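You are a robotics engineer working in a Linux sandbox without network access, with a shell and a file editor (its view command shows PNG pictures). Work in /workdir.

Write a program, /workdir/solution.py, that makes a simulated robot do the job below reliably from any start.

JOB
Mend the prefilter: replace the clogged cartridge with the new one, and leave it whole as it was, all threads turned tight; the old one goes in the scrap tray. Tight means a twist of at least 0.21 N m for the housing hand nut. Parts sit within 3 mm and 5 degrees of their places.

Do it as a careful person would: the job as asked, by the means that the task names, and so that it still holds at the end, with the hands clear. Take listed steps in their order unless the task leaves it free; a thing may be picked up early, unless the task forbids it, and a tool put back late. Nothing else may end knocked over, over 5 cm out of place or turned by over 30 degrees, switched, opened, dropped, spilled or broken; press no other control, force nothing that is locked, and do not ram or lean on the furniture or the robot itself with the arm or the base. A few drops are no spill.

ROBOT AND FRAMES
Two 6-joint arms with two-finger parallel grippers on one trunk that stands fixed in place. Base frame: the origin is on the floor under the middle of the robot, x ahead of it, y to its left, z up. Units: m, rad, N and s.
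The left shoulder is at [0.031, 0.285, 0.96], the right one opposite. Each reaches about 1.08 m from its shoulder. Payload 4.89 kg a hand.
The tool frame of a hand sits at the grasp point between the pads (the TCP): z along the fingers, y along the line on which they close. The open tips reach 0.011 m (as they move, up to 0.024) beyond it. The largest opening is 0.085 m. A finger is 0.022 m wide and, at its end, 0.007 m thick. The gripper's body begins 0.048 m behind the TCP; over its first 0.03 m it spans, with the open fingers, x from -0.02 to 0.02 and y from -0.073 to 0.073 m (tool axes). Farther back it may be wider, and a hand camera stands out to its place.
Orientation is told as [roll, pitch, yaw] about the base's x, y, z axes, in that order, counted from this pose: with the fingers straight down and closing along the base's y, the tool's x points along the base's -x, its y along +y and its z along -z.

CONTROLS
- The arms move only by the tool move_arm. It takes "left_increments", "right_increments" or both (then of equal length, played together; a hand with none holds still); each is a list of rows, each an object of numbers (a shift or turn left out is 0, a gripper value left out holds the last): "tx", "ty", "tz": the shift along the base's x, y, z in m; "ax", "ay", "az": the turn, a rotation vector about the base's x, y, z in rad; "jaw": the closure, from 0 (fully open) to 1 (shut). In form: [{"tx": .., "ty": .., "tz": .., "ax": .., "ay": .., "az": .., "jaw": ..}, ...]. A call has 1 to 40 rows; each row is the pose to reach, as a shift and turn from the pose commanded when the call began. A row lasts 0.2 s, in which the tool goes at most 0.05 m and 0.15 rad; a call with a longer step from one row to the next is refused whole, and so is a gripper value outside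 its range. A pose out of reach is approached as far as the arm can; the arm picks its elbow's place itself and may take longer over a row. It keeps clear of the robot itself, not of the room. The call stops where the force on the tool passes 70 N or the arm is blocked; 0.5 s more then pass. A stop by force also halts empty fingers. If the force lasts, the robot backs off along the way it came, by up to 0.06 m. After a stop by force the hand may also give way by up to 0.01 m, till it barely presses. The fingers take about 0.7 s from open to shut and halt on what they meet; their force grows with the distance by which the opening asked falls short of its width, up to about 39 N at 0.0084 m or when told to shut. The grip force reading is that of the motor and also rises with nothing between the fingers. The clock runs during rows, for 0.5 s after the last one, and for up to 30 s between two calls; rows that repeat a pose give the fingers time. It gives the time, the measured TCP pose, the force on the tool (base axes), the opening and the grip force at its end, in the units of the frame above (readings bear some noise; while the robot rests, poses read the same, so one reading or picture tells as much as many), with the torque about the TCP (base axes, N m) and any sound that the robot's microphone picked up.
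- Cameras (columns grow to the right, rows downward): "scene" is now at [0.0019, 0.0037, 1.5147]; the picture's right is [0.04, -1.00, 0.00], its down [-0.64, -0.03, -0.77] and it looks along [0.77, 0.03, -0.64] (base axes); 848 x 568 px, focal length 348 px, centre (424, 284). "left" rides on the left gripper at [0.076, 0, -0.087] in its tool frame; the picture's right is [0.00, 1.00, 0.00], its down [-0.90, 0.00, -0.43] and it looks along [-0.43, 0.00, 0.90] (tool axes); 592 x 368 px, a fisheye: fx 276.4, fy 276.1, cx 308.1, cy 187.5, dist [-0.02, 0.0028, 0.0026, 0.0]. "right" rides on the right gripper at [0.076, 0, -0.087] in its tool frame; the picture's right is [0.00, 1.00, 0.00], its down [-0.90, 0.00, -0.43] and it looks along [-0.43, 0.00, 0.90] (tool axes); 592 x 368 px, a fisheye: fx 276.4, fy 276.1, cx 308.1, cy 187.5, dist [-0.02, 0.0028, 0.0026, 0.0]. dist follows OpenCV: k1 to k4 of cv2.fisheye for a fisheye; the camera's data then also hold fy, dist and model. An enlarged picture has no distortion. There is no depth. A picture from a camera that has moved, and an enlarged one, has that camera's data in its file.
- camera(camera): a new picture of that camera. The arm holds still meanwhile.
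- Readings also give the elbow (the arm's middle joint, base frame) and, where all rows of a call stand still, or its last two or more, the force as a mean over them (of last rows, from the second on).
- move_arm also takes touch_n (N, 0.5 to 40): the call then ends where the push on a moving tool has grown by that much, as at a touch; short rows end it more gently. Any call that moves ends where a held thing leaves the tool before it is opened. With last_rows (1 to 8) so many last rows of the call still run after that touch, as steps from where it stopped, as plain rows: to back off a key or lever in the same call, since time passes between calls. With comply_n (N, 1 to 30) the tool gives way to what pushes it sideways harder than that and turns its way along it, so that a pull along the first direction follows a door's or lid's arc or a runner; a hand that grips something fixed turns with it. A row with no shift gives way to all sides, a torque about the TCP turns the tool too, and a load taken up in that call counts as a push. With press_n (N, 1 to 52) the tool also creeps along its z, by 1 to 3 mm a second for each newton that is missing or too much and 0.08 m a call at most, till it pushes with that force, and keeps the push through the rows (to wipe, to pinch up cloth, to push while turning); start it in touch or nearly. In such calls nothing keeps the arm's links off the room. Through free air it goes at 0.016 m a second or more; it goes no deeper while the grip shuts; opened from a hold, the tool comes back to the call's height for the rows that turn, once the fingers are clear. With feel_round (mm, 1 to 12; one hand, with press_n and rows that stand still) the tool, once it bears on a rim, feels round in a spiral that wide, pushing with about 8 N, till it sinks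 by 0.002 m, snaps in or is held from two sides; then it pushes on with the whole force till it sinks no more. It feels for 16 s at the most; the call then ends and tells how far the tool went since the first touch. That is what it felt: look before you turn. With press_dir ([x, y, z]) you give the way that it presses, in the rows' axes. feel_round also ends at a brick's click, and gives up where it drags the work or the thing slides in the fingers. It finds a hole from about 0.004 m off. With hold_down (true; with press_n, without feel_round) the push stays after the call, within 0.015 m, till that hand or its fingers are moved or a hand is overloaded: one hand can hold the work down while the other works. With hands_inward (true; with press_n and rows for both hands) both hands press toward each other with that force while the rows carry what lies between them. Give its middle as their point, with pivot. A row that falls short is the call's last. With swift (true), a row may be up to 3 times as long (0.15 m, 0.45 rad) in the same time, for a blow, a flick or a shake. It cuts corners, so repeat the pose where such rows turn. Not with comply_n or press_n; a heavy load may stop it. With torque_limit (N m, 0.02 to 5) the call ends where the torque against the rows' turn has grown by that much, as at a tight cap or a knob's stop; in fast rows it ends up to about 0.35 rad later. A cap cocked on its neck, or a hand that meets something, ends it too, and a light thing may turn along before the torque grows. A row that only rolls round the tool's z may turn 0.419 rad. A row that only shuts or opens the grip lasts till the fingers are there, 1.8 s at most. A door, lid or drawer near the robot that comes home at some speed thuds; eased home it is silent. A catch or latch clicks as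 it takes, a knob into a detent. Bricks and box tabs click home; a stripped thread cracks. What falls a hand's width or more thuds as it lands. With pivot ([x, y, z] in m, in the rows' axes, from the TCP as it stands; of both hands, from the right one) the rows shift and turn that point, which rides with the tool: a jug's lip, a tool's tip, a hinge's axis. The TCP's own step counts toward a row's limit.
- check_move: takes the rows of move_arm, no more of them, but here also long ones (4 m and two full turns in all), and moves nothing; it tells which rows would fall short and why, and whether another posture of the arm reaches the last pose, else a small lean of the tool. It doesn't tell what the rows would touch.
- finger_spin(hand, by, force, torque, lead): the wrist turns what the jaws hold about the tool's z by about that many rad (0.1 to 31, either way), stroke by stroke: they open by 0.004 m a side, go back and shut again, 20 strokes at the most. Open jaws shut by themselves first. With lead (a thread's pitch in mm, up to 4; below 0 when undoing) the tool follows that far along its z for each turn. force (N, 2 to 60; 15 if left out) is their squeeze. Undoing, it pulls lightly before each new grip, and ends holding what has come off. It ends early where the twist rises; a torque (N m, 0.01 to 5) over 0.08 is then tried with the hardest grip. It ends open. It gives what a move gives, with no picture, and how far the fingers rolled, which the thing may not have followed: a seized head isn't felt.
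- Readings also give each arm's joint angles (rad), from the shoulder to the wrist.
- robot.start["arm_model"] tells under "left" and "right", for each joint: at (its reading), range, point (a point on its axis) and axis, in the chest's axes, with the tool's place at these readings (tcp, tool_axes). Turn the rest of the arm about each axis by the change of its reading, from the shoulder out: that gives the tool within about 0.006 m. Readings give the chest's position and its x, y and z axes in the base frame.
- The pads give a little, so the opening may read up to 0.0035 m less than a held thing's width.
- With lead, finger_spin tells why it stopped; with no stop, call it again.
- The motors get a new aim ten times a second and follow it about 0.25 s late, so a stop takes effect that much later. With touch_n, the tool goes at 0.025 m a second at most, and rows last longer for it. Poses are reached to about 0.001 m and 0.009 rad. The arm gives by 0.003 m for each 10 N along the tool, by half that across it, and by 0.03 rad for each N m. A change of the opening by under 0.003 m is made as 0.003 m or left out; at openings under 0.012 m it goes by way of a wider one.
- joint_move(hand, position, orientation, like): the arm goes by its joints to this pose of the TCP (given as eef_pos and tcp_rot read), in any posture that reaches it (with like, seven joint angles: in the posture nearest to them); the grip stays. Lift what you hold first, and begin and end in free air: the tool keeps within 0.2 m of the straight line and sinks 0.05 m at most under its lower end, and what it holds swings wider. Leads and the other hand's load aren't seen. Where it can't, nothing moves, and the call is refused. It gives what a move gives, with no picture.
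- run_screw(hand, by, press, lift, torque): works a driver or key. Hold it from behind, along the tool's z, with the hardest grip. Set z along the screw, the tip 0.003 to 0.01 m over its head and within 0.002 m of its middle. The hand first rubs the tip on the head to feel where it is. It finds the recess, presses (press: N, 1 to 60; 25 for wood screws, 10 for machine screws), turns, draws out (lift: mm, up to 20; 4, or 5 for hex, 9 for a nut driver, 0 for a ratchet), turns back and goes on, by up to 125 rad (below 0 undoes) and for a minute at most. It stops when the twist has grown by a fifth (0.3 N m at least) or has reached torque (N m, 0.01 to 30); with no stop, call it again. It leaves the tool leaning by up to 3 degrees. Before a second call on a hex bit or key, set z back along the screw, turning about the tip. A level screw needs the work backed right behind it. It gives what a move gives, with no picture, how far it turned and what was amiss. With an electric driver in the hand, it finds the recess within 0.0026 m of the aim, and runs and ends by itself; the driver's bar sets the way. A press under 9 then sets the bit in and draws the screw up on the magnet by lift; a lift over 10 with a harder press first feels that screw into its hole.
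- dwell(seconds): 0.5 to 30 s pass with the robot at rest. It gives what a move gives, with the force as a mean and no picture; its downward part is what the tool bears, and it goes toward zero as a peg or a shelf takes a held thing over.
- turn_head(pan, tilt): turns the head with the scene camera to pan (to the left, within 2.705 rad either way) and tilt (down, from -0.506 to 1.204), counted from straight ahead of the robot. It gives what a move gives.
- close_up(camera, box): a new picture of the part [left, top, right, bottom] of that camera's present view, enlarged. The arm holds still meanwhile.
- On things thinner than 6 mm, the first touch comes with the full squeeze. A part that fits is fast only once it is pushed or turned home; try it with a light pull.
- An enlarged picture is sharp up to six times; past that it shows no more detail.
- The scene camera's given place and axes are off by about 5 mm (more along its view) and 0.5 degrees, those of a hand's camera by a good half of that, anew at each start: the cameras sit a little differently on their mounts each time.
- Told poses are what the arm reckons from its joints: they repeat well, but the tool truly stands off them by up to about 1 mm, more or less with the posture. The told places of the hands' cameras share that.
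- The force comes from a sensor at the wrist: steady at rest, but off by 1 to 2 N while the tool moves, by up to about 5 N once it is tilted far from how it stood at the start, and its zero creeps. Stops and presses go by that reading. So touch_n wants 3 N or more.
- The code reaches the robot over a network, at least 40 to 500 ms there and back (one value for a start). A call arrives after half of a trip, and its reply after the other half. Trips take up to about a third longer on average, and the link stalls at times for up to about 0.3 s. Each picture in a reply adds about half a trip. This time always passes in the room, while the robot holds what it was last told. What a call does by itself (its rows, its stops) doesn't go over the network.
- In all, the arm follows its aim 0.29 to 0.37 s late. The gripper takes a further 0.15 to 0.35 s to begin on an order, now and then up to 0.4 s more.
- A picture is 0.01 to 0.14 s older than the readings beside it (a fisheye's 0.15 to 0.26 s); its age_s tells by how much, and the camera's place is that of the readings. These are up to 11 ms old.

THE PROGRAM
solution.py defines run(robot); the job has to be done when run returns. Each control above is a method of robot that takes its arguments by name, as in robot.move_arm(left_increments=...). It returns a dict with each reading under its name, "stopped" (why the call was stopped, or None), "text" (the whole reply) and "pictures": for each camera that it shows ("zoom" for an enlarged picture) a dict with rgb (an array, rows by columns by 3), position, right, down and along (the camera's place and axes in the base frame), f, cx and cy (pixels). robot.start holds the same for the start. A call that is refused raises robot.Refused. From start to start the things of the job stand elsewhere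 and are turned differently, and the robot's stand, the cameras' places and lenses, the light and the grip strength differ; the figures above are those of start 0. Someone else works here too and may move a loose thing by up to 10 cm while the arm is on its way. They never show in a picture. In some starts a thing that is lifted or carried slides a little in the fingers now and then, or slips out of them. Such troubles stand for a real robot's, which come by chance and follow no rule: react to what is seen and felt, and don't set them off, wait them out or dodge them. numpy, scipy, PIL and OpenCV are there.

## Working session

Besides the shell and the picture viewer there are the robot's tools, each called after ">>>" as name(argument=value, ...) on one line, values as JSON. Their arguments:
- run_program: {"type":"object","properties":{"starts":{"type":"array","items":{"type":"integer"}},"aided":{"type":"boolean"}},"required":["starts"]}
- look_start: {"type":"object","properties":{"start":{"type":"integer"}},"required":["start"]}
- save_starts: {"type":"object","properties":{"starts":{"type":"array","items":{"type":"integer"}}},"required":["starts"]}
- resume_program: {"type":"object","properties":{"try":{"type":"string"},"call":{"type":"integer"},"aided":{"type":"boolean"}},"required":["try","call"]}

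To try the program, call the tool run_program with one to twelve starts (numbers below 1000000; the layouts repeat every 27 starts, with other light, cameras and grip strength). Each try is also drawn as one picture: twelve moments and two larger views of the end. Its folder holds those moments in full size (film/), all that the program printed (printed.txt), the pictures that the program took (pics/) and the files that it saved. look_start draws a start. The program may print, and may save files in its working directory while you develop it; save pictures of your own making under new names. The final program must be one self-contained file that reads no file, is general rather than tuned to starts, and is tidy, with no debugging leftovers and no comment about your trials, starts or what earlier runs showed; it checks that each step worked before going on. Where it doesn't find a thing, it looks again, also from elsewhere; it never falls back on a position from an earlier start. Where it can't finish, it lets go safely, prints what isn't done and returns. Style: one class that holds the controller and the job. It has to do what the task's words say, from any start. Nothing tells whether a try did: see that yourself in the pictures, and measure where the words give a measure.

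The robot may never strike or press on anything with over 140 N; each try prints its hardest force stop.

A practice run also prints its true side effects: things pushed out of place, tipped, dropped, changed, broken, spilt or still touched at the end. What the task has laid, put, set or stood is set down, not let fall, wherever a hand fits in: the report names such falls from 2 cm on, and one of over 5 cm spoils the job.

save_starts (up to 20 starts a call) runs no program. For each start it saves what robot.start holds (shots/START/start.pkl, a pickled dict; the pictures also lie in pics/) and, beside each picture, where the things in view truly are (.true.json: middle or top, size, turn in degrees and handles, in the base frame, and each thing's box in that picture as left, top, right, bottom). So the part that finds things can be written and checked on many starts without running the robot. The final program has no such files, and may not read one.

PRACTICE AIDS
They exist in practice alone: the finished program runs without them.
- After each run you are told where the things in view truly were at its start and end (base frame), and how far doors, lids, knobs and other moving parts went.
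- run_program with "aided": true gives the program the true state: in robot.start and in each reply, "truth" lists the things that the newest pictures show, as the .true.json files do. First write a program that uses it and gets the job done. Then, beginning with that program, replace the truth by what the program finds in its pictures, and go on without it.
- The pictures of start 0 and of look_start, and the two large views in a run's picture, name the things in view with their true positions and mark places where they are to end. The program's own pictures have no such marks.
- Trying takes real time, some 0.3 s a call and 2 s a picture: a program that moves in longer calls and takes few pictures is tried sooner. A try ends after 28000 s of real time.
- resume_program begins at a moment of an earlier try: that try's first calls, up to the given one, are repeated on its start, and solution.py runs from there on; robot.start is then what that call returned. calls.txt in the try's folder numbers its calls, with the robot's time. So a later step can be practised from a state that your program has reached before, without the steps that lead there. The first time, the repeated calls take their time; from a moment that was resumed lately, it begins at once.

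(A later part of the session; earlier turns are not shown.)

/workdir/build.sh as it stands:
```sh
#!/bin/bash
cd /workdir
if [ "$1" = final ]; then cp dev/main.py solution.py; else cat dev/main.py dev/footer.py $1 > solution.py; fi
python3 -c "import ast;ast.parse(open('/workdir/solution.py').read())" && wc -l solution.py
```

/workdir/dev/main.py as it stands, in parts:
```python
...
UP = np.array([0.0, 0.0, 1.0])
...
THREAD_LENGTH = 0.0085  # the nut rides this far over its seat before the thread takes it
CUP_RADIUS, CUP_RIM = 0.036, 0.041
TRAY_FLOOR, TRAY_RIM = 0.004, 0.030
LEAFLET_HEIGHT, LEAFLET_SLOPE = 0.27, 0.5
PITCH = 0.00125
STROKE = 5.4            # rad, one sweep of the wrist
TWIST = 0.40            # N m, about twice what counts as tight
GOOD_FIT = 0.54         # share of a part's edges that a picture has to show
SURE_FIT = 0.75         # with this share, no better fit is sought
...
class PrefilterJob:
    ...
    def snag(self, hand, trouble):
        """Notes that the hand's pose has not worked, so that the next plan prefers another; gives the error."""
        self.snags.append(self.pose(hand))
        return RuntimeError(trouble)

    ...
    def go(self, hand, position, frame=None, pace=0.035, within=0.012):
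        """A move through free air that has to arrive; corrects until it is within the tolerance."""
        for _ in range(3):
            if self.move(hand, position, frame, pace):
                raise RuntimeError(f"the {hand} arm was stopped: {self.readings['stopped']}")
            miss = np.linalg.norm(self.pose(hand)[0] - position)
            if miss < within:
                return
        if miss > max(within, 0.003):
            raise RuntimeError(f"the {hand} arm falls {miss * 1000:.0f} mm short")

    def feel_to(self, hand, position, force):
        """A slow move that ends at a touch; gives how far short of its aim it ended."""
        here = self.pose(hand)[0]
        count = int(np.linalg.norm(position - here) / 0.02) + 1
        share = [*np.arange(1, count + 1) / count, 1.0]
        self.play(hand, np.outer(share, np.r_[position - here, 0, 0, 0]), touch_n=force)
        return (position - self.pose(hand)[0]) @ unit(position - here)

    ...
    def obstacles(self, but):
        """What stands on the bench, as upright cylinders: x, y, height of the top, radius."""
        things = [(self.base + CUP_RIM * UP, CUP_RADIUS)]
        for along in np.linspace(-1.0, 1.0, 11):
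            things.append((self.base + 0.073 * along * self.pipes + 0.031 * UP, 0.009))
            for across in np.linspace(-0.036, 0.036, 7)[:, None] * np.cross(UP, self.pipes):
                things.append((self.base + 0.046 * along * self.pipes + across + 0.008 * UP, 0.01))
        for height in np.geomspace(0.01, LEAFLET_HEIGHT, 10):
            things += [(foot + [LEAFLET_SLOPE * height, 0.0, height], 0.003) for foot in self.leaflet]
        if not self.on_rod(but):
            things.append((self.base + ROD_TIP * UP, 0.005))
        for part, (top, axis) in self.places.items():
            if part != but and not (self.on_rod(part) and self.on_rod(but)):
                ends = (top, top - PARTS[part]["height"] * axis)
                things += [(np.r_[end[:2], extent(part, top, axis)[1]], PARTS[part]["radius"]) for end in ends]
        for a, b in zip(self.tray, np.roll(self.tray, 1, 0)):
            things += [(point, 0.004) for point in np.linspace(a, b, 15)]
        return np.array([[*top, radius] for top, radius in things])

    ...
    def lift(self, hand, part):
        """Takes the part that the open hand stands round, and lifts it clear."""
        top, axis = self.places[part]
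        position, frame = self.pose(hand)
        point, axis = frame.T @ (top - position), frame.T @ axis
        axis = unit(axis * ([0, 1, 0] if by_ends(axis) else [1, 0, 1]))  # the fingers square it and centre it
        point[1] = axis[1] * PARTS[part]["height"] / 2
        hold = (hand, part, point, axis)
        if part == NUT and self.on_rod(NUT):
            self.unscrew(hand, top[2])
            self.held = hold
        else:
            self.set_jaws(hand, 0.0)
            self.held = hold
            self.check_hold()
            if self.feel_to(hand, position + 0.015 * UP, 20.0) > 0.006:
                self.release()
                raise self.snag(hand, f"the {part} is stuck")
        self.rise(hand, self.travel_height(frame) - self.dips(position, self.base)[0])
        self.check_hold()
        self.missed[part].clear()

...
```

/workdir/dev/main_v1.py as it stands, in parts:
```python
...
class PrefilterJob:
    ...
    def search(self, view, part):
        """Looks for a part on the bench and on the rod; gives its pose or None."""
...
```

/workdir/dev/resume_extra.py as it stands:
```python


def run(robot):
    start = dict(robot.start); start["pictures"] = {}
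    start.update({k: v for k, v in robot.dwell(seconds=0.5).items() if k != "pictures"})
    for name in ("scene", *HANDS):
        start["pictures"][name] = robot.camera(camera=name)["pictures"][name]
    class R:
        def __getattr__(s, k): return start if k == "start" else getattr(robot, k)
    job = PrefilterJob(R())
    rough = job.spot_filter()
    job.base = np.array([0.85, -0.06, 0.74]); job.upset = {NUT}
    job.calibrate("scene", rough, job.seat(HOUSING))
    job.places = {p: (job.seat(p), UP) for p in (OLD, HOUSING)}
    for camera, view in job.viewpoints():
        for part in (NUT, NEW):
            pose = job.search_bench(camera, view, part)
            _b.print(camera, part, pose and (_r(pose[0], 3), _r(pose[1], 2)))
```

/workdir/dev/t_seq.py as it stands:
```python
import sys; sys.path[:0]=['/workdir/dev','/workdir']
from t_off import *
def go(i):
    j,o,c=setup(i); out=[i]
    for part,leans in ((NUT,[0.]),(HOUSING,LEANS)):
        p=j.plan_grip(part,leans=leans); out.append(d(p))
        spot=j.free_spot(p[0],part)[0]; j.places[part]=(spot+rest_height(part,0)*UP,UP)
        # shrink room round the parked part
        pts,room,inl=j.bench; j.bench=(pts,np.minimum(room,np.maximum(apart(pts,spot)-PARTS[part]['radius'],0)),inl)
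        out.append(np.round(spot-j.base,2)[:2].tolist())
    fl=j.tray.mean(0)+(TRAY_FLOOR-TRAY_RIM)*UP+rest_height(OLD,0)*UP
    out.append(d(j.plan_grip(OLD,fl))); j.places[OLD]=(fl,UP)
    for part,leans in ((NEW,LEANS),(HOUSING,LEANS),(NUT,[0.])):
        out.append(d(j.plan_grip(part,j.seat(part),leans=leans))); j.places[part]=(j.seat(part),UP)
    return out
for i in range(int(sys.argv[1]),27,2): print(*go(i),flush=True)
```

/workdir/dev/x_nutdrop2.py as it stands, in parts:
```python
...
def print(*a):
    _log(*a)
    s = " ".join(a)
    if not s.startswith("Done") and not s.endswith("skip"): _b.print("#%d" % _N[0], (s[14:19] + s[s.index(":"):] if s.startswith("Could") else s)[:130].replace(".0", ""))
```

```bash
cd /workdir && python3 - <<'E'
s=open('dev/main.py').read()
def rep(a,b):
    global s
    assert s.count(a)==1,a
    s=s.replace(a,b)
rep('''CUP_RADIUS, CUP_RIM = 0.036, 0.041
''','''CUP_RADIUS, CUP_RIM = 0.036, 0.041
# The filter's cup, pipes, plate and bolt heads as upright cylinders: along the pipes, across them, height, radius.
FOOT = np.array([(0.0, 0.0, CUP_RIM, CUP_RADIUS),
                 *itertools.product(np.linspace(-0.073, 0.073, 11), [0.0], [0.031], [0.009]),
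                 *itertools.product(np.linspace(-0.046, 0.046, 11), np.linspace(-0.036, 0.036, 7), [0.008], [0.01]),
                 *itertools.product([-0.044, 0.044], [-0.034, 0.034], [0.013], [0.006])])
''')
rep('''        things = [(self.base + CUP_RIM * UP, CUP_RADIUS)]
        for along in np.linspace(-1.0, 1.0, 11):
            things.append((self.base + 0.073 * along * self.pipes + 0.031 * UP, 0.009))
            for across in np.linspace(-0.036, 0.036, 7)[:, None] * np.cross(UP, self.pipes):
                things.append((self.base + 0.046 * along * self.pipes + across + 0.008 * UP, 0.01))
''','''        things = list(zip(self.base + FOOT[:, :3] @ [self.pipes, np.cross(UP, self.pipes), UP], FOOT[:, 3]))
''')
rep('''raise RuntimeError(f"the {hand} arm was stopped: {self.readings['stopped']}")''','''raise self.snag(hand, f"the {hand} arm was stopped: {self.readings['stopped']}")''')
rep('''raise RuntimeError(f"the {hand} arm falls {miss * 1000:.0f} mm short")''','''raise self.snag(hand, f"the {hand} arm falls {miss * 1000:.0f} mm short")''')
rep('''            if self.feel_to(hand, position + 0.015 * UP, 20.0) > 0.006:
''','''            short = self.feel_to(hand, position + 0.015 * UP, 20.0)
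            if short > 0.006 and self.readings[hand + "_contact_force"][2] < -8.0:
''')
open('dev/main.py','w').write(s)
E
awk 'length>120' dev/main.py; cp dev/main.py dev/main_v14.py; (timeout 500 python3 dev/t_seq.py 0 > /tmp/s0.txt 2>&1 &) ; timeout 500 python3 dev/t_seq.py 1 > /tmp/s1.txt 2>&1; sleep 20; cut -c1-170 /tmp/s0.txt /tmp/s1.txt | head -40
```

```text
0 ('r', 0.31, -0.0) [0.02, -0.25] ('r', 0.31, 0.08) [0.04, -0.34] ('l', -0.31, 0.08) ('r', 0.1, 0.08) ('r', -0.1, 0.08) ('r', -0.0, -0.0)
2 ('l', -0.21, -0.0) [0.04, 0.36] ('l', -0.21, -0.0) [-0.06, 0.14] ('l', -0.21, 0.08) ('r', 0.21, 0.26) ('l', -0.1, -0.0) ('l', 0.21, -0.0)
4 ('r', 0.31, -0.0) [0.06, -0.12] ('r', 0.31, -0.0) [0.02, -0.29] ('l', -0.42, -0.0) ('r', -0.0, -0.0) ('r', -0.1, -0.0) ('r', 0.1, -0.0)
6 ('r', 0.42, -0.0) [0.08, -0.11] ('r', 0.42, -0.0) [0.03, -0.19] ('l', -0.42, -0.0) ('r', 0.42, -0.0) ('r', 0.1, -0.0) ('r', 0.21, -0.0)
8 ('l', -0.31, -0.0) [0.05, 0.13] ('l', -0.31, -0.0) [-0.07, 0.12] ('l', -0.31, -0.0) ('l', -0.52, -0.0) ('l', -0.21, -0.0) ('l', -0.42, -0.0)
10 ('r', 0.21, -0.0) [0.07, -0.14] ('r', 0.21, -0.0) [0.02, -0.23] ('r', 0.21, 0.08) ('r', 0.1, -0.0) ('r', -0.1, -0.0) ('r', -0.0, -0.0)
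12 ('r', 0.31, -0.0) [0.05, -0.13] ('r', 0.31, -0.0) [0.04, -0.3] ('l', -0.42, 0.08) ('r', -0.31, -0.0) ('r', -0.1, -0.0) ('r', 0.1, -0.0)
14 ('r', 0.21, -0.0) [0.07, -0.13] ('r', 0.21, -0.0) [0.04, -0.22] ('r', 0.21, 0.08) ('r', 0.1, -0.0) ('r', -0.1, -0.0) ('r', 0.1, -0.0)
16 ('r', 0.31, -0.0) [0.05, -0.12] ('r', 0.31, -0.0) [0.06, -0.3] ('l', -0.42, 0.08) ('r', 0.1, -0.0) ('r', -0.1, -0.0) ('r', 0.1, -0.0)
18 ('r', 0.31, -0.0) [0.02, -0.16] ('r', 0.31, 0.08) [0.04, -0.36] ('l', -0.42, 0.16) ('r', -0.0, -0.0) ('r', -0.21, 0.08) ('r', 0.1, -0.0)
20 ('r', 0.31, -0.0) [0.0, -0.26] ('r', 0.31, 0.08) [0.04, -0.34] ('l', -0.42, 0.16) ('r', 0.1, -0.0) ('r', -0.1, 0.08) ('r', -0.0, -0.0)
22 ('r', 0.31, -0.0) [0.04, -0.14] ('r', 0.31, -0.0) [0.11, -0.2] ('l', -0.42, -0.0) ('r', 0.31, -0.0) ('r', -0.0, -0.0) ('r', 0.1, -0.0)
24 ('r', 0.31, -0.0) [0.04, -0.24] ('r', 0.31, -0.0) [0.08, -0.32] ('l', -0.42, -0.0) ('r', 0.21, -0.0) ('r', -0.1, -0.0) ('r', -0.0, -0.0)
1 ('r', 0.31, -0.0) [0.03, -0.14] ('r', 0.31, -0.0) [0.02, -0.27] ('l', -0.42, -0.0) ('r', 0.52, -0.0) ('r', -0.0, -0.0) ('r', 0.21, -0.0)
3 ('r', 0.31, -0.0) [0.01, -0.15] ('r', 0.31, 0.08) [0.01, -0.24] ('l', -0.42, 0.16) ('r', 0.21, -0.0) ('r', -0.0, 0.08) ('r', 0.1, -0.0)
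5 ('l', -0.21, -0.0) [-0.07, -0.09] ('l', -0.21, -0.0) [-0.08, 0.0] ('l', -0.21, -0.0) ('l', -0.1, -0.0) ('l', -0.31, -0.0) ('l', -0.31, -0.0)
7 ('r', 0.31, -0.0) [0.02, -0.24] ('r', 0.31, -0.0) [0.12, -0.26] ('l', -0.42, -0.0) ('r', 0.1, -0.0) ('r', -0.0, -0.0) ('r', -0.0, -0.0)
9 ('l', -0.31, -0.0) [0.04, 0.31] ('l', -0.31, 0.08) [0.04, 0.4] ('l', -0.31, 0.08) ('r', 0.21, 0.16) ('l', 0.21, 0.08) ('l', 0.1, -0.0)
11 ('l', -0.31, -0.0) [0.09, 0.33] ('l', -0.31, -0.0) [0.02, 0.4] ('l', -0.31, -0.0) ('l', -0.52, -0.0) ('l', 0.21, -0.0) ('l', 0.1, -0.0)
13 ('l', -0.21, -0.0) [0.02, 0.13] ('l', -0.21, -0.0) [-0.05, 0.11] ('l', -0.21, -0.0) ('l', -0.63, 0.08) ('l', -0.1, -0.0) ('l', -0.63, -0.0)
15 ('r', 0.31, -0.0) [0.07, -0.23] ('r', 0.31, -0.0) [0.01, -0.31] ('l', -0.42, -0.0) ('r', 0.21, -0.0) ('r', -0.0, -0.0) ('r', 0.1, -0.0)
17 ('l', -0.31, -0.0) [0.03, 0.38] ('l', -0.31, 0.08) [-0.09, -0.07] ('l', -0.31, 0.08) ('r', 0.21, 0.26) ('l', -0.42, 0.08) ('l', 0.21, -0.0)
19 ('r', 0.21, -0.0) [0.04, -0.26] ('r', 0.21, -0.0) [0.08, -0.35] ('r', 0.21, 0.08) ('r', -0.0, -0.0) ('r', -0.21, -0.0) ('r', -0.1, -0.0)
21 ('l', -0.31, -0.0) [-0.0, 0.12] ('l', -0.31, 0.08) [0.03, 0.4] ('l', -0.31, 0.08) ('r', 0.1, 0.16) ('l', 0.21, 0.08) ('l', -0.63, -0.0)
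23 ('r', 0.31, -0.0) [0.03, -0.25] ('r', 0.31, 0.08) [0.02, -0.34] ('l', -0.42, 0.16) ('r', 0.1, -0.0) ('r', -0.1, 0.08) ('r', -0.0, -0.0)
25 ('l', -0.31, -0.0) [0.0, 0.13] ('l', -0.31, 0.08) [-0.09, 0.11] ('l', -0.31, 0.08) ('l', -0.52, 0.08) ('l', -0.21, 0.08) ('l', -0.94, -0.0)
```

```bash
cd /workdir && ./build.sh final && grep -n "open(\|truth\|_log\|pickle" solution.py; cmp solution.py dev/main_v14.py && echo same
```

```text
1253 solution.py
same
```

>>> run_program(starts=[196,197,198,199,200,201,202,203,204,205,206,207])

```text
start 196: the program ran to its end; ended at 988 s after 408 calls; force stops 0; side effects: none; picture: runs/050_start196/film.png
truly, at the start (base frame, m): new cartridge middle [0.768, -0.201, 0.772], turned -41.0 degrees; filter housing middle [0.75, -0.06, 0.813], turned -90.0 degrees; housing hand nut middle [0.75, -0.06, 0.861], turned -90.0 degrees; scrap tray inside top [0.743, 0.18, 0.744], turned -32.0 degrees; scrap tray middle [0.743, 0.18, 0.755], turned -122.0 degrees
truly, at the end (base frame, m): new cartridge middle [0.75, -0.059, 0.806], turned -14.0 degrees; filter housing middle [0.75, -0.06, 0.813], turned 178.0 degrees; housing hand nut middle [0.75, -0.06, 0.861], turned 114.0 degrees; clogged cartridge middle [0.747, 0.181, 0.776], turned -72.0 degrees; scrap tray inside top [0.743, 0.18, 0.744], turned -32.0 degrees
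Done: find the filter
Done: check the second hand's camera
Done: undo the hand nut and put it aside
Done: put the housing aside
Done: put the clogged cartridge in the scrap tray
Could not yet fit the new cartridge: the new cartridge has slipped out of the fingers
Done: fit the new cartridge
Could not yet put the housing back: the right camera does not find the housing where it should be
Could not yet put the housing back: the housing has slipped out of the fingers
Could not yet put the housing back: the housing has slipped out of the fingers
Could not yet put the housing back: the housing has slipped out of the fingers
Done: put the housing back
Done: screw the hand nut tight
Done: take the hands clear

start 197: the program ran to its end; ended at 598 s after 240 calls; force stops 0; side effects: none; picture: runs/050_start197/film.png
truly, at the start (base frame, m): new cartridge middle [0.716, -0.097, 0.772], turned 122.0 degrees; filter housing middle [0.8, 0.04, 0.813], turned -90.0 degrees; housing hand nut middle [0.8, 0.04, 0.861], turned -90.0 degrees; scrap tray inside top [0.831, 0.29, 0.744], turned 8.0 degrees
truly, at the end (base frame, m): new cartridge middle [0.8, 0.04, 0.806], turned 133.0 degrees; filter housing middle [0.8, 0.041, 0.813], turned -91.0 degrees; housing hand nut middle [0.8, 0.04, 0.861], turned 106.0 degrees; clogged cartridge middle [0.833, 0.294, 0.776], turned -72.0 degrees; scrap tray inside top [0.831, 0.29, 0.744], turned 8.0 degrees
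Done: find the filter
Done: check the second hand's camera
Done: undo the hand nut and put it aside
Done: put the housing aside
Done: put the clogged cartridge in the scrap tray
Done: fit the new cartridge
Done: put the housing back
Done: screw the hand nut tight
Done: take the hands clear

start 198: the program ran to its end; ended at 600 s after 245 calls; force stops 0; side effects: none; picture: runs/050_start198/film.png
truly, at the start (base frame, m): new cartridge middle [0.808, -0.11, 0.772], turned 34.0 degrees; filter housing middle [0.85, 0.04, 0.813], turned -90.0 degrees; housing hand nut middle [0.85, 0.04, 0.861], turned -90.0 degrees; scrap tray inside top [0.816, 0.192, 0.744], turned 16.0 degrees; scrap tray middle [0.816, 0.192, 0.755], turned -74.0 degrees
truly, at the end (base frame, m): new cartridge middle [0.85, 0.04, 0.806], turned 46.0 degrees; filter housing middle [0.85, 0.039, 0.813], turned -91.0 degrees; housing hand nut middle [0.85, 0.04, 0.861], turned 105.0 degrees; clogged cartridge middle [0.822, 0.19, 0.776], turned -78.0 degrees; scrap tray inside top [0.816, 0.192, 0.744], turned 16.0 degrees
Done: find the filter
Done: check the second hand's camera
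Done: undo the hand nut and put it aside
Done: put the housing aside
Done: put the clogged cartridge in the scrap tray
Done: fit the new cartridge
Done: put the housing back
Done: screw the hand nut tight
Done: take the hands clear

start 199: the program ran to its end; ended at 1187 s after 702 calls; force stops 0; side effects: cf new on the floor; picture: runs/050_start199/film.png
truly, at the start (base frame, m): new cartridge middle [0.713, -0.21, 0.772], turned 43.0 degrees; filter housing middle [0.8, -0.11, 0.813], turned -90.0 degrees; housing hand nut middle [0.8, -0.11, 0.861], turned -90.0 degrees; scrap tray inside top [0.782, 0.143, 0.744], turned -5.0 degrees; scrap tray middle [0.782, 0.143, 0.755], turned -95.0 degrees
truly, at the end (base frame, m): new cartridge middle [0.785, -0.155, 0.021], turned 20.0 degrees; filter housing middle [0.886, -0.097, 0.769], turned 126.0 degrees; housing hand nut middle [0.88, -0.227, 0.749], turned 115.0 degrees; clogged cartridge middle [0.786, 0.144, 0.776], turned -73.0 degrees; scrap tray inside top [0.782, 0.143, 0.744], turned -5.0 degrees
Done: find the filter
Done: check the second hand's camera
Done: undo the hand nut and put it aside
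Could not yet put the housing aside: the housing has slipped out of the fingers
Done: put the housing aside
Done: put the clogged cartridge in the scrap tray
Could not yet fit the new cartridge: the new cartridge has slipped out of the fingers
Could not yet fit the new cartridge: the new cartridge is not to be seen
Could not yet fit the new cartridge: the new cartridge is not to be seen
Could not yet fit the new cartridge: the new cartridge is not to be seen
Could not yet fit the new cartridge: the new cartridge is not to be seen
Could not yet fit the new cartridge: the new cartridge is not to be seen
Could not yet fit the new cartridge: the new cartridge is not to be seen
Could not yet fit the new cartridge: the new cartridge is not to be seen
Could not yet fit the new cartridge: the new cartridge is not to be seen
Could not yet fit the new cartridge: the new cartridge is not to be seen
Done: take the hands clear
Not done: fit the new cartridge; put the housing back; screw the hand nut tight

start 200: the program ran to its end; ended at 1118 s after 685 calls; force stops 0; side effects: cf new on the floor; picture: runs/050_start200/film.png
truly, at the start (base frame, m): new cartridge middle [0.725, -0.097, 0.772], turned 163.0 degrees; filter housing middle [0.8, 0.04, 0.813], turned -90.0 degrees; housing hand nut middle [0.8, 0.04, 0.861], turned -90.0 degrees; scrap tray inside top [0.76, 0.211, 0.744], turned 21.0 degrees; scrap tray middle [0.76, 0.211, 0.755], turned -69.0 degrees
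truly, at the end (base frame, m): new cartridge middle [0.485, -0.055, 0.021], turned 171.0 degrees; filter housing middle [0.818, 0.4, 0.779], turned -66.0 degrees; housing hand nut middle [0.884, 0.343, 0.749], turned 145.0 degrees; clogged cartridge middle [0.763, 0.211, 0.776], turned -78.0 degrees; scrap tray inside top [0.76, 0.211, 0.744], turned 21.0 degrees
Done: find the filter
Done: check the second hand's camera
Done: undo the hand nut and put it aside
Done: put the housing aside
Could not yet put the clogged cartridge in the scrap tray: the clogged cartridge has slipped out of the fingers
Done: put the clogged cartridge in the scrap tray
Could not yet fit the new cartridge: the new cartridge has slipped out of the fingers
Could not yet fit the new cartridge: the new cartridge is not to be seen
Could not yet fit the new cartridge: the new cartridge is not to be seen
Could not yet fit the new cartridge: the new cartridge is not to be seen
Could not yet fit the new cartridge: the new cartridge is not to be seen
Could not yet fit the new cartridge: the new cartridge is not to be seen
Could not yet fit the new cartridge: the new cartridge is not to be seen
Could not yet fit the new cartridge: the new cartridge is not to be seen
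Could not yet fit the new cartridge: the new cartridge is not to be seen
Could not yet fit the new cartridge: the new cartridge is not to be seen
Done: take the hands clear
Not done: fit the new cartridge; put the housing back; screw the hand nut tight

start 201: the program ran to its end; ended at 655 s after 238 calls; force stops 0; side effects: none; picture: runs/050_start201/film.png
truly, at the start (base frame, m): new cartridge middle [0.835, -0.255, 0.772], turned -156.0 degrees; filter housing middle [0.8, -0.06, 0.813], turned -90.0 degrees; housing hand nut middle [0.8, -0.06, 0.861], turned -90.0 degrees; scrap tray inside top [0.811, 0.125, 0.744], turned 19.0 degrees
truly, at the end (base frame, m): new cartridge middle [0.8, -0.06, 0.806], turned -132.0 degrees; filter housing middle [0.801, -0.06, 0.813], turned -89.0 degrees; housing hand nut middle [0.8, -0.06, 0.861], turned 139.0 degrees; clogged cartridge middle [0.814, 0.124, 0.776], turned -78.0 degrees; scrap tray inside top [0.811, 0.125, 0.744], turned 19.0 degrees
Done: find the filter
Done: check the second hand's camera
Done: undo the hand nut and put it aside
Done: put the housing aside
Done: put the clogged cartridge in the scrap tray
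Done: fit the new cartridge
Done: put the housing back
Done: screw the hand nut tight
Done: take the hands clear

start 202: the program ran to its end; ended at 568 s after 243 calls; force stops 0; side effects: none; picture: runs/050_start202/film.png
truly, at the start (base frame, m): new cartridge middle [0.832, -0.042, 0.772], turned 168.0 degrees; filter housing middle [0.85, 0.09, 0.813], turned -90.0 degrees; housing hand nut middle [0.85, 0.09, 0.861], turned -90.0 degrees; scrap tray inside top [0.827, 0.328, 0.744], turned 13.0 degrees; scrap tray middle [0.827, 0.328, 0.755], turned -77.0 degrees
truly, at the end (base frame, m): new cartridge middle [0.85, 0.09, 0.806], turned 173.0 degrees; filter housing middle [0.85, 0.09, 0.813], turned -89.0 degrees; housing hand nut middle [0.85, 0.09, 0.861], turned 118.0 degrees; clogged cartridge middle [0.829, 0.33, 0.776], turned -72.0 degrees; scrap tray inside top [0.827, 0.328, 0.744], turned 13.0 degrees
Done: find the filter
Done: check the second hand's camera
Done: undo the hand nut and put it aside
Done: put the housing aside
Done: put the clogged cartridge in the scrap tray
Done: fit the new cartridge
Done: put the housing back
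Done: screw the hand nut tight
Done: take the hands clear

start 203: the program ran to its end; ended at 622 s after 241 calls; force stops 0; side effects: none; picture: runs/050_start203/film.png
truly, at the start (base frame, m): new cartridge middle [0.705, -0.239, 0.772], turned -37.0 degrees; filter housing middle [0.8, -0.11, 0.813], turned -90.0 degrees; housing hand nut middle [0.8, -0.11, 0.861], turned -90.0 degrees; scrap tray inside top [0.804, 0.079, 0.744], turned -26.0 degrees
truly, at the end (base frame, m): new cartridge middle [0.8, -0.11, 0.806], turned -30.0 degrees; filter housing middle [0.8, -0.11, 0.813], turned -90.0 degrees; housing hand nut middle [0.8, -0.11, 0.861], turned 104.0 degrees; clogged cartridge middle [0.81, 0.079, 0.776], turned -78.0 degrees; scrap tray inside top [0.804, 0.079, 0.744], turned -26.0 degrees
Done: find the filter
Done: check the second hand's camera
Done: undo the hand nut and put it aside
Done: put the housing aside
Done: put the clogged cartridge in the scrap tray
Done: fit the new cartridge
Done: put the housing back
Done: screw the hand nut tight
Done: take the hands clear

start 204: the program ran to its end; ended at 618 s after 239 calls; force stops 0; side effects: none; picture: runs/050_start204/film.png
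truly, at the start (base frame, m): new cartridge middle [0.752, -0.152, 0.772], turned 68.0 degrees; filter housing middle [0.8, -0.01, 0.813], turned -90.0 degrees; housing hand nut middle [0.8, -0.01, 0.861], turned -90.0 degrees; scrap tray inside top [0.872, 0.15, 0.744], turned -12.0 degrees
truly, at the end (base frame, m): new cartridge middle [0.8, -0.01, 0.806], turned 74.0 degrees; filter housing middle [0.801, -0.01, 0.813], turned -89.0 degrees; housing hand nut middle [0.8, -0.01, 0.861], turned 100.0 degrees; clogged cartridge middle [0.878, 0.151, 0.776], turned -78.0 degrees; scrap tray inside top [0.872, 0.15, 0.744], turned -12.0 degrees
Done: find the filter
Done: check the second hand's camera
Done: undo the hand nut and put it aside
Done: put the housing aside
Done: put the clogged cartridge in the scrap tray
Done: fit the new cartridge
Done: put the housing back
Done: screw the hand nut tight
Done: take the hands clear

start 205: the program ran to its end; ended at 575 s after 239 calls; force stops 0; side effects: none; picture: runs/050_start205/film.png
truly, at the start (base frame, m): new cartridge middle [0.747, -0.24, 0.772], turned 170.0 degrees; filter housing middle [0.8, -0.06, 0.813], turned -90.0 degrees; housing hand nut middle [0.8, -0.06, 0.861], turned -90.0 degrees; scrap tray inside top [0.803, 0.159, 0.744], turned 2.0 degrees
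truly, at the end (base frame, m): new cartridge middle [0.8, -0.06, 0.806], turned -178.0 degrees; filter housing middle [0.801, -0.06, 0.813], turned -89.0 degrees; housing hand nut middle [0.8, -0.06, 0.861], turned 114.0 degrees; clogged cartridge middle [0.805, 0.16, 0.776], turned -78.0 degrees; scrap tray inside top [0.803, 0.159, 0.744], turned 2.0 degrees
Done: find the filter
Done: check the second hand's camera
Done: undo the hand nut and put it aside
Done: put the housing aside
Done: put the clogged cartridge in the scrap tray
Done: fit the new cartridge
Done: put the housing back
Done: screw the hand nut tight
Done: take the hands clear

start 206: the program ran to its end; ended at 626 s after 237 calls; force stops 0; side effects: none; picture: runs/050_start206/film.png
truly, at the start (base frame, m): new cartridge middle [0.908, -0.075, 0.772], turned -90.0 degrees; filter housing middle [0.85, 0.04, 0.813], turned -90.0 degrees; housing hand nut middle [0.85, 0.04, 0.861], turned -90.0 degrees; scrap tray inside top [0.859, 0.23, 0.744], turned -31.0 degrees
truly, at the end (base frame, m): new cartridge middle [0.85, 0.04, 0.806], turned -78.0 degrees; filter housing middle [0.851, 0.04, 0.813], turned -91.0 degrees; housing hand nut middle [0.85, 0.04, 0.861], turned 112.0 degrees; clogged cartridge middle [0.861, 0.231, 0.776], turned -78.0 degrees; scrap tray inside top [0.859, 0.23, 0.744], turned -31.0 degrees
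Done: find the filter
Done: check the second hand's camera
Done: undo the hand nut and put it aside
Done: put the housing aside
Done: put the clogged cartridge in the scrap tray
Done: fit the new cartridge
Done: put the housing back
Done: screw the hand nut tight
Done: take the hands clear

start 207: the program ran to its end; ended at 681 s after 239 calls; force stops 0; side effects: none; picture: runs/050_start207/film.png
truly, at the start (base frame, m): new cartridge middle [0.767, -0.284, 0.772], turned 14.0 degrees; filter housing middle [0.85, -0.06, 0.813], turned -90.0 degrees; housing hand nut middle [0.85, -0.06, 0.861], turned -90.0 degrees; scrap tray inside top [0.848, 0.098, 0.744], turned -7.0 degrees
truly, at the end (base frame, m): new cartridge middle [0.85, -0.06, 0.806], turned 31.0 degrees; filter housing middle [0.85, -0.06, 0.813], turned -90.0 degrees; housing hand nut middle [0.85, -0.06, 0.861], turned 110.0 degrees; clogged cartridge middle [0.853, 0.098, 0.776], turned -79.0 degrees; scrap tray inside top [0.848, 0.098, 0.744], turned -7.0 degrees
Done: find the filter
Done: check the second hand's camera
Done: undo the hand nut and put it aside
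Done: put the housing aside
Done: put the clogged cartridge in the scrap tray
Done: fit the new cartridge
Done: put the housing back
Done: screw the hand nut tight
Done: take the hands clear
```

View /workdir/runs/050_start199/film.png

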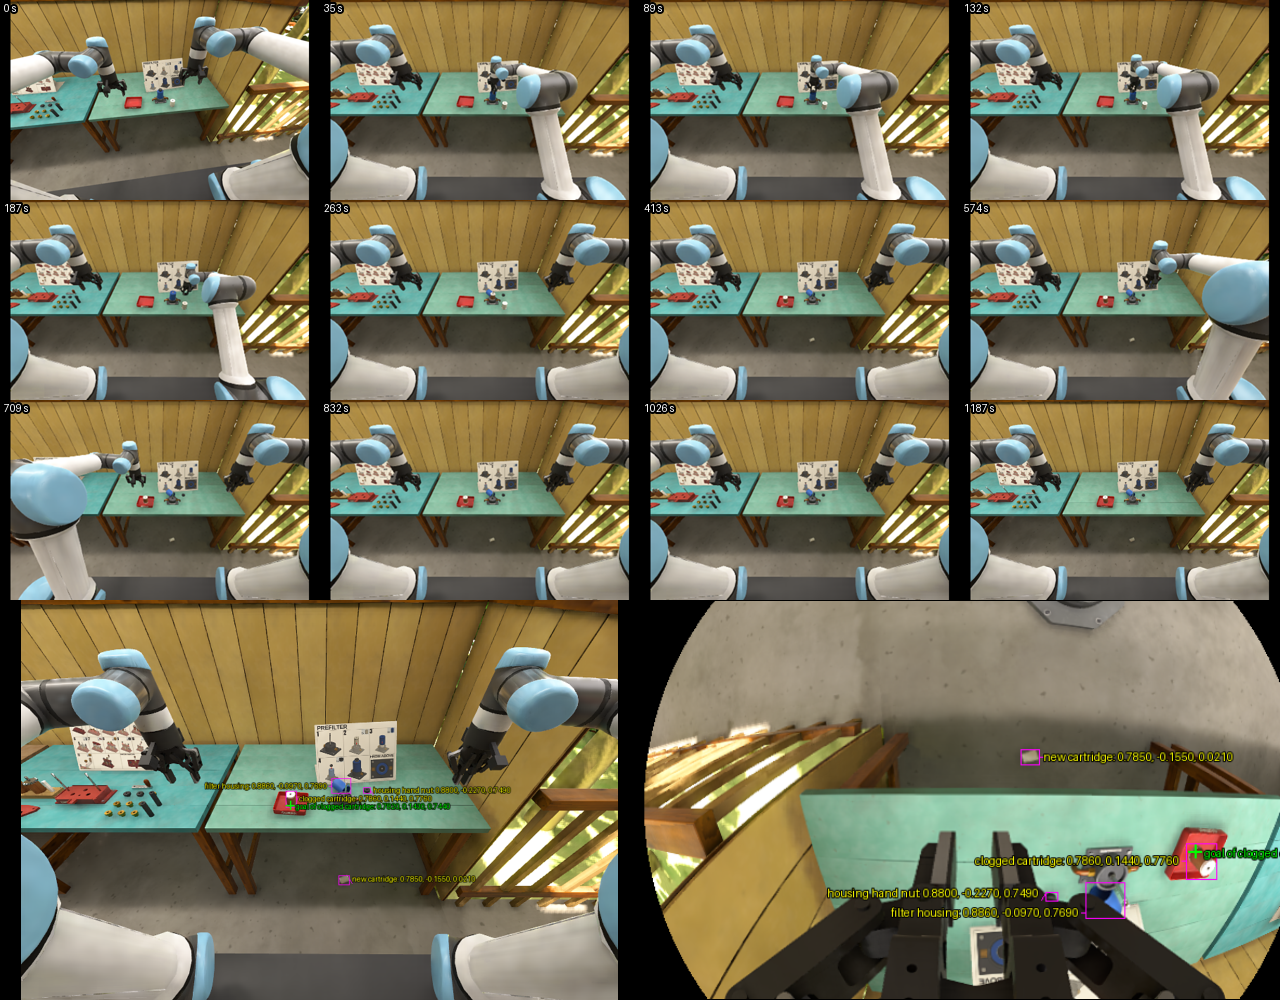

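```bash
cd /workdir && ls runs/050_start199 dev; sed -n 118,140p runs/050_start199/calls.txt | tr '\n' ';'; echo; grep -l "slipped" runs/*/log.txt | wc -l; grep -h "slipped" runs/*/printed.txt | sed -E 's/.*: the (.*) has slipped.*/\1/' | sort | uniq -c
```

```text
dev:
data.py
drops.py
ed.py
ef.py
footer.py
main.py
main_v1.py
main_v10.py
main_v11.py
main_v12.py
main_v13.py
main_v14.py
main_v2.py
main_v3.py
main_v4.py
main_v5.py
main_v6.py
main_v7.py
main_v8.py
main_v9.py
mkresume.py
over.py
pic.py
pics.py
res.pkl
resume_extra.py
seg.sh
shape.py
sheet.py
stats.py
t_col.py
t_col2.py
t_flip.py
t_fp.py
t_fuzz.py
t_hand.py
t_hold.py
t_hold2.py
t_map.py
t_mask.py
t_mc.py
t_neg.py
t_nut.py
t_off.py
t_rule.py
t_seq.py
t_spare.py
t_spot.py
t_wall.py
tools.py
x_hand.py
x_nutdrop.py
x_nutdrop2.py
x_reach.py

runs/050_start199:
calls.txt
film
film.png
pics
printed.txt
solution.py
118 256.8 s close_up;119 259.4 s close_up;120 263.0 s move_arm;121 264.5 s move_arm;122 264.6 s close_up;123 265.0 s close_up;124 266.0 s close_up;125 267.1 s close_up;126 268.1 s close_up;127 268.9 s close_up;128 269.9 s close_up;129 272.7 s close_up;130 275.3 s close_up;131 278.0 s close_up;132 278.9 s close_up;133 279.7 s close_up;134 280.8 s close_up;135 283.8 s move_arm;136 288.7 s move_arm;137 290.3 s move_arm;138 290.5 s close_up;139 293.3 s move_arm;140 297.4 s move_arm;
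30
      1 #125 trouble the hand nut has slipped out of the fingers
      1 #183 trouble the hand nut has slipped out of the fingers
      1 #207 trouble the hand nut has slipped out of the fingers
      1 #324 trouble the hand nut has slipped out of the fingers
      1 #358 trouble the hand nut has slipped out of the fingers
      1 #99 trouble the hand nut has slipped out of the fingers
      2 clogged cartridge
     18 hand nut
     24 housing
     14 new cartridge
```

```bash
cd /workdir && cat dev/drops.py; python3 dev/drops.py 2>&1 | cut -c1-200 | head -70
```

```text
# ---- practice only: the fingers are opened in mid-carry to exercise the recovery ----
def _drops():
    P = PrefilterJob
    play, lift = P.play, P.lift
    S = dict(rng=None, armed=None, count={})
    def lift2(self, hand, part):
        if S["rng"] is None:
            S["rng"] = np.random.default_rng(int(abs(self.readings["left_eef_pos"][0] * 1e4 + self.base[1] * 1e6 + self.base[0] * 1e5)))
        key = (part, bool(self.on_rod(part)))
        S["armed"] = None
        if key not in S["count"]:
            S["count"][key] = 1
            if S["rng"].random() < _CHANCE[part]:
                S["armed"] = "travel" if key[1] or S["rng"].random() < 0.5 else "rise"
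        return lift(self, hand, part)
    def play2(self, hand, steps, first=(), **options):
        names = [f.name for f in _tb.extract_stack()]
        if S["armed"] and self.held and len(steps) > 4 and ((S["armed"] == "rise" and names[-5:-3] == ["lift", "rise"]) or (S["armed"] == "travel" and "carry" in names and np.hypot(*steps[-1][:2]) > 0.05)):
            S["armed"] = None
            k = int(S["rng"].integers(0, max(len(steps) - 4, 1)))
            rows = [dict(zip(("tx", "ty", "tz", "ax", "ay", "az"), map(float, s))) for s in steps]
            part = self.held[1]
            rows[k]["jaw"] = max(0.0, 1 - (2 * PARTS[part]["radius"] + 0.008) / OPENING)
            self.call("move_arm", **{hand + "_increments": rows})
            self.call("dwell", seconds=3)
            self.look("scene")
            t = _T[_NAMES[part]]
            self.held = None
            self.upset.add(part)
            raise RuntimeError(f"TEST DROP {part} row {k}/{len(steps)} -> {t['centre']} tilt {t.get('tilt')}")
        return play(self, hand, steps, first, **options)
    P.play, P.lift = play2, lift2
_CHANCE = {NUT: 0.6, HOUSING: 0.3, OLD: 0.5, NEW: 0.6}
_drops()
Traceback (most recent call last):
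  File "/workdir/dev/drops.py", line 35, in <module>
    _CHANCE = {NUT: 0.6, HOUSING: 0.3, OLD: 0.5, NEW: 0.6}
               ^^^
NameError: name 'NUT' is not defined
```

```bash
cd /workdir && cat dev/x_nutdrop2.py; cat dev/mkresume.py; cat dev/x_nutdrop.py | head -60
```

```text
def run(robot):
    job = PrefilterJob(robot)
    rng = np.random.default_rng(int(abs(robot.start["left_eef_pos"][0]) * 1e4 + abs(robot.start["right_eef_pos"][1]) * 1e7))
    left = {"out": 1, "back": 3}
    go = job.go
    def go2(hand, position, frame=None, pace=0.035, within=0.012):
        if not job.held:
            return go(hand, position, frame, pace, within)
        here = job.pose(hand)[0]
        a, b = apart(here, job.base), apart(position, job.base)
        kind = "out" if a < 0.012 and b > 0.05 else "back" if b < 0.012 and a > 0.05 else None
        if job.held and job.held[1] == NUT and kind and left[kind]:
            left[kind] -= 1
            r = min(rng.uniform(0.006, 0.1), max(a, b))
            s = (r - a) / (b - a)
            go(hand, here + s * (position - here), frame)
            at = job.pose(hand)[0] - job.base
            job.release(); job.upset.add(NUT)
            job.rest(); _T.pop(_NAMES[NUT], None); job.overview(); job.look(hand)
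            t = _T.get(_NAMES[NUT])
            _log("TEST DROP hand nut row")
            raise RuntimeError("DROP %s -> %s" % (_r(at * 1e3, 0), t and (_r((np.array(t["centre"]) - job.base) * 1e3, 0), t.get("tilt"))))
        return go(hand, position, frame, pace, within)
    job.go = go2
    survey, unseen = job.survey, [0]
    def survey2(part):
        if unseen[0] >= 2 and part == NUT:
            raise RuntimeError("skip")
        try:
            survey(part); unseen[0] = 0
        except RuntimeError:
            unseen[0] += 1; raise
    job.survey = survey2
    job.run()
def print(*a):
    _log(*a)
    s = " ".join(a)
    if not s.startswith("Done") and not s.endswith("skip"): _b.print("#%d" % _N[0], (s[14:19] + s[s.index(":"):] if s.startswith("Could") else s)[:130].replace(".0", ""))
"""mkresume.py run:call[:up] ... -> solution.py that goes on from any of these calls (up: only stand the part up)"""
import sys,re,subprocess
CASES={}
for arg in sys.argv[1:]:
    run,call,*mode=arg.split(':'); call=int(call)
    L=open('/workdir/runs/%s/log.txt'%run).read().split('\n')
    k=next(i for i,l in enumerate(L) if l.startswith('#%d '%call)); err={}; done=0
    for l in L[:k]:
        m=re.search(r'calibrate (\w+) (\[.*?\]) base (\[.*?\])',l)
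        if m: err[m[1]]=eval(m[2]); base=eval(m[3])
        done+=l.startswith('Done')
    up=set()
    for l in L[:k+2]:
        m=re.search(r'TEST DROP (.*?) row|the (hand nut|housing|new cartridge|clogged cartridge) has slipped',l)
        if m: up={m[1] or m[2]}
    t=float(next(l for l in open('/workdir/runs/%s/calls.txt'%run) if l.startswith('%d '%call)).split()[1])
    CASES[t]=(base,err,done,up,bool(mode)); print(arg,t,base,done,up)
open('/workdir/dev/resume_extra.py','w').write(f'''

def run(robot):
    start = dict(robot.start); start["pictures"] = {{}}
    start.update({{k: v for k, v in robot.dwell(seconds=0.5).items() if k != "pictures"}})
    CASES = {CASES}
    base, err, done, up, only = CASES[min(CASES, key=lambda t: abs(t + 1.2 - start["time_s"]))]
    _log("case", base, start["time_s"])
    for name in ("scene", *HANDS):
        start["pictures"][name] = robot.camera(camera=name)["pictures"][name]
    class R:
        def __getattr__(s, k): return start if k == "start" else getattr(robot, k)
    job = PrefilterJob(R())
    job.base = np.array(base); job.upset = up
    job.camera_errors.update({{k: np.array(v) * 1e-3 for k, v in err.items()}})
    on = [OLD, HOUSING, NUT][:max(5 - done, 0)] if done < 5 else [NEW, HOUSING][:done - 5]
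    job.places = {{p: (job.seat(p), UP) for p in on}}
    count, attempt = [0], job.attempt
    def attempt2(name, step, *a):
        count[0] += 1
        return True if count[0] <= done else attempt(name, step, *a)
    job.attempt = attempt2
    if only:
        part = list(up)[0]
        attempt("stand up", lambda: _upright(job, part)); job.rest()
    else:
        job.run()
def _upright(job, part):
    for _ in range(4):
        job.survey(part)
        if resting_tilt(part, job.places[part][1]) == 0 and not job.in_tray(part) and job.plan_grip(part, job.seat(part), leans=[0.0] if part == NUT else LEANS): return True
        job.stand_up(part)
''')
subprocess.run(['/workdir/build.sh','dev/resume_extra.py'])


def run(robot):
    job = PrefilterJob(robot)
    rng = np.random.default_rng(int(abs(robot.start["left_eef_pos"][0]) * 1e4 + abs(robot.start["right_eef_pos"][1]) * 1e7))
    job.attempt("find", job.find_filter); job.attempt("cal", job.calibrate_other_hand)
    def take():
        for _ in range(5):
            job.survey(NUT)
            plan = resting_tilt(NUT, job.places[NUT][1]) == 0 and job.plan_grip(NUT, job.seat(NUT), leans=[0.0])
            if plan: break
            job.stand_up(NUT)
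        job.lift(job.approach(NUT, plan), NUT)
        hand = job.held[0]
        theta = rng.choice([0, 0, 35, 90, 90]) + rng.uniform(-12, 12)
        r = rng.uniform(0.006, 0.095 if theta < 55 else 0.065)
        at = job.base + r * np.array([np.sin(np.radians(theta)), OUTWARD[hand] * np.cos(np.radians(theta)), 0])
        job.travel(hand, at, job.pose(hand)[1])
        job.release(); job.upset.add(NUT); job.places[NUT] = (job.seat(NUT), UP)
        job.rest(); _T.pop(_NAMES[NUT], None); job.overview(); job.look(hand)
        t = _T.get(_NAMES[NUT])
        print("DROP th %.0f r %.0f side %d x0 %.2f ->" % (theta, r * 1e3, OUTWARD[hand], job.base[0]), str(t and (_r((np.array(t["centre"]) - job.base) * 1e3, 0), t.get("tilt"))))
        return True
    for n in range(9):
        for k in range(3):
            try:
                job.let_go(); take(); break
            except (RuntimeError, robot.Refused) as e:
                print("trouble", str(e))
                if "not to be seen" in str(e) and k: return
        else:
            break
        if job.readings["time_s"] > 1500: break
    job.let_go(); job.rest()
```

```bash
cd /workdir && cat > dev/falls.py <<'E'
import glob,re,numpy as np
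rows=[]
for f in sorted(glob.glob('runs/*/log.txt')):
    L=open(f).read().split('\n'); base=None
    for i,l in enumerate(L):
        m=re.search(r'base (\[.*?\])',l)
        if m: base=np.array(eval(m[1]))
        m=re.search(r'case (\[.*?\])',l)
        if m: base=np.array(eval(m[1]))
        m=re.search(r'the (housing|new cartridge|clogged cartridge) has slipped|TEST DROP (housing|new cartridge|clogged cartridge) row (\S+) -> (\[.*?\]) tilt (\S+)',l)
        if m and base is not None:
            part=m[1] or m[2]
            k=next(j for j in range(i,0,-1) if ' p[' in L[j] and 'dwell' not in L[j])
            p=np.array(eval(re.search(r' p(\[.*?\])',L[k])[1]))-base
            who=L[k].split()[2]
            end=None
            if m[2]: end=(np.array(eval(m[4]))-base, m[5])
            else:
                for j in range(i,min(i+200,len(L))):
                    if 'hover' in L[j] or 'approach' in L[j] or L[j].startswith('Done'): break
                    q=re.search(r'fit %s (\[.*?\]) axis (\[.*?\]) q (\S+)'%part,L[j])
                    if q and float(q[3])>0.56 and (end is None or float(q[3])>bq):
                        bq=float(q[3]); end=(np.array(eval(q[1]))-base, int(np.degrees(np.arcsin(min(1,np.hypot(*eval(q[2])))))))
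            rows.append((part,f[5:-8],'inj '+m[3] if m[2] else 'real',who,np.round(p*1e3).astype(int).tolist(),end and (np.round(end[0]*1e3).astype(int).tolist(),end[1])))
for r in sorted(rows,key=lambda r:r[:3]): print(*r)
E
python3 dev/falls.py | cut -c1-150
```

```text
clogged cartridge 017_start28 inj 1/10 carry>travel>go [7, 268, 198] ([42, 285, 25], '90')
clogged cartridge 017_start29 inj 3/8 carry>travel>go [88, 184, 198] ([57, 301, 32], '0')
clogged cartridge 017_start30 inj 1/9 carry>travel>go [10, 235, 198] ([165, 108, 21], '90')
clogged cartridge 017_start30 inj 3/8 lift>rise>go [149, 99, 36] ([166, 109, 30], '91')
clogged cartridge 017_start34 inj 3/9 carry>travel>go [0, 240, 198] ([-426, -203, -718], '90')
clogged cartridge 017_start37 inj 4/10 carry>travel>go [-12, 256, 198] ([16, 263, 25], '90')
clogged cartridge 017_start39 inj 2/8 carry>travel>go [17, 185, 198] ([-19, 167, 25], '90')
clogged cartridge 030_start118 real carry>travel>go [-10, 156, 208] ([-106, 39, 22], 89)
housing 014_start7 real carry>travel>go [-96, 108, 211] ([-87, 104, 78], 0)
housing 015_start23 real lift>rise>go [-113, -84, 163] ([-108, -84, 78], 0)
housing 015_start23 real lift>rise>go [-109, -84, 207] ([-107, -212, 29], 90)
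housing 015_start5 real lift>rise>go [0, 0, 209] ([0, 0, 112], 0)
housing 017_start27 real lift>rise>go [-1, 0, 209] ([0, -5, 132], 7)
housing 017_start28 inj 3/9 carry>travel>go [0, 0, 209] ([19, -234, 183], '0')
housing 017_start31 inj 0/7 carry>travel>go [15, -159, 210] ([-1, -3, 92], '12')
housing 017_start35 inj 1/6 carry>travel>go [-72, 120, 210] ([-856, 683, -711], '90')
housing 017_start36 inj 2/12 carry>travel>go [15, 327, 210] ([-27, 170, 33], '90')
housing 017_start39 inj 6/11 carry>travel>go [14, -297, 209] ([14, -257, 39], '0')
housing 018_start100 real lift>rise>go [0, 0, 210] ([2, 10, 132], 10)
housing 018_start100 real lift>rise>go [39, -366, 185] ([45, -358, 78], 0)
housing 031_start124 real carry>descend>feel_to [57, -297, 115] ([-16, -342, 29], 90)
housing 031_start124 real lift>rise>go [-3, -333, 136] ([37, -298, 29], 88)
housing 031_start124 real carry>travel>go [44, -237, 219] ([30, -181, 29], 88)
housing 031_start125 real lift>rise>go [0, 0, 200] ([0, 1, 112], 0)
housing 031_start128 real carry>travel>go [-7, -125, 220] ([-2, -152, 78], 0)
housing 031_start129 real lift>rise>go [8, 413, 221] ([47, 525, 0], 0)
housing 034_start127 real carry>travel>go [81, -320, 220] ([66, -250, 29], 88)
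housing 037_start129 real lift>rise>go [-3, -238, 182] ([-3, -234, 0], 0)
housing 038_start137 real carry>descend>feel_to [19, 344, 102] ([15, 378, 78], 0)
housing 038_start138 real lift>rise>go [14, -242, 166] ([12, -228, 78], 0)
housing 041_start163 real lift>rise>go [0, 0, 157] ([-2, 1, 114], 0)
housing 049_start53 real carry>travel>go [31, -143, 229] None
housing 049_start59 real carry>travel>go [-84, -106, 228] None
new cartridge 014_start12 real lift>rise>go [35, -195, 164] ([35, -194, 64], 0)
new cartridge 017_start29 inj 0/9 carry>travel>go [-2, -1, 197] ([134, -348, 21], '90')
new cartridge 017_start33 inj 2/8 lift>rise>go [-115, -27, 198] ([-78, -22, 24], '84')
new cartridge 017_start39 inj 2/8 lift>rise>go [35, -195, 198] ([16, -203, 32], '0')
new cartridge 031_start127 real carry>travel>go [-5, -117, 208] ([-50, 226, 68], 0)
new cartridge 040_start157 real lift>rise>go [133, -103, 147] ([198, -161, 22], 88)
new cartridge 040_start157 real lift>rise>go [175, -146, 86] ([198, -161, 22], 89)
new cartridge 049_start53 real lift>rise>go [52, -253, 190] ([3, -342, 0], 0)
new cartridge 049_start53 real carry>travel>go [24, -133, 213] ([-5, -251, 22], 90)
new cartridge 049_start56 real lift>rise>go [76, -199, 151] ([190, -217, 22], 90)
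```

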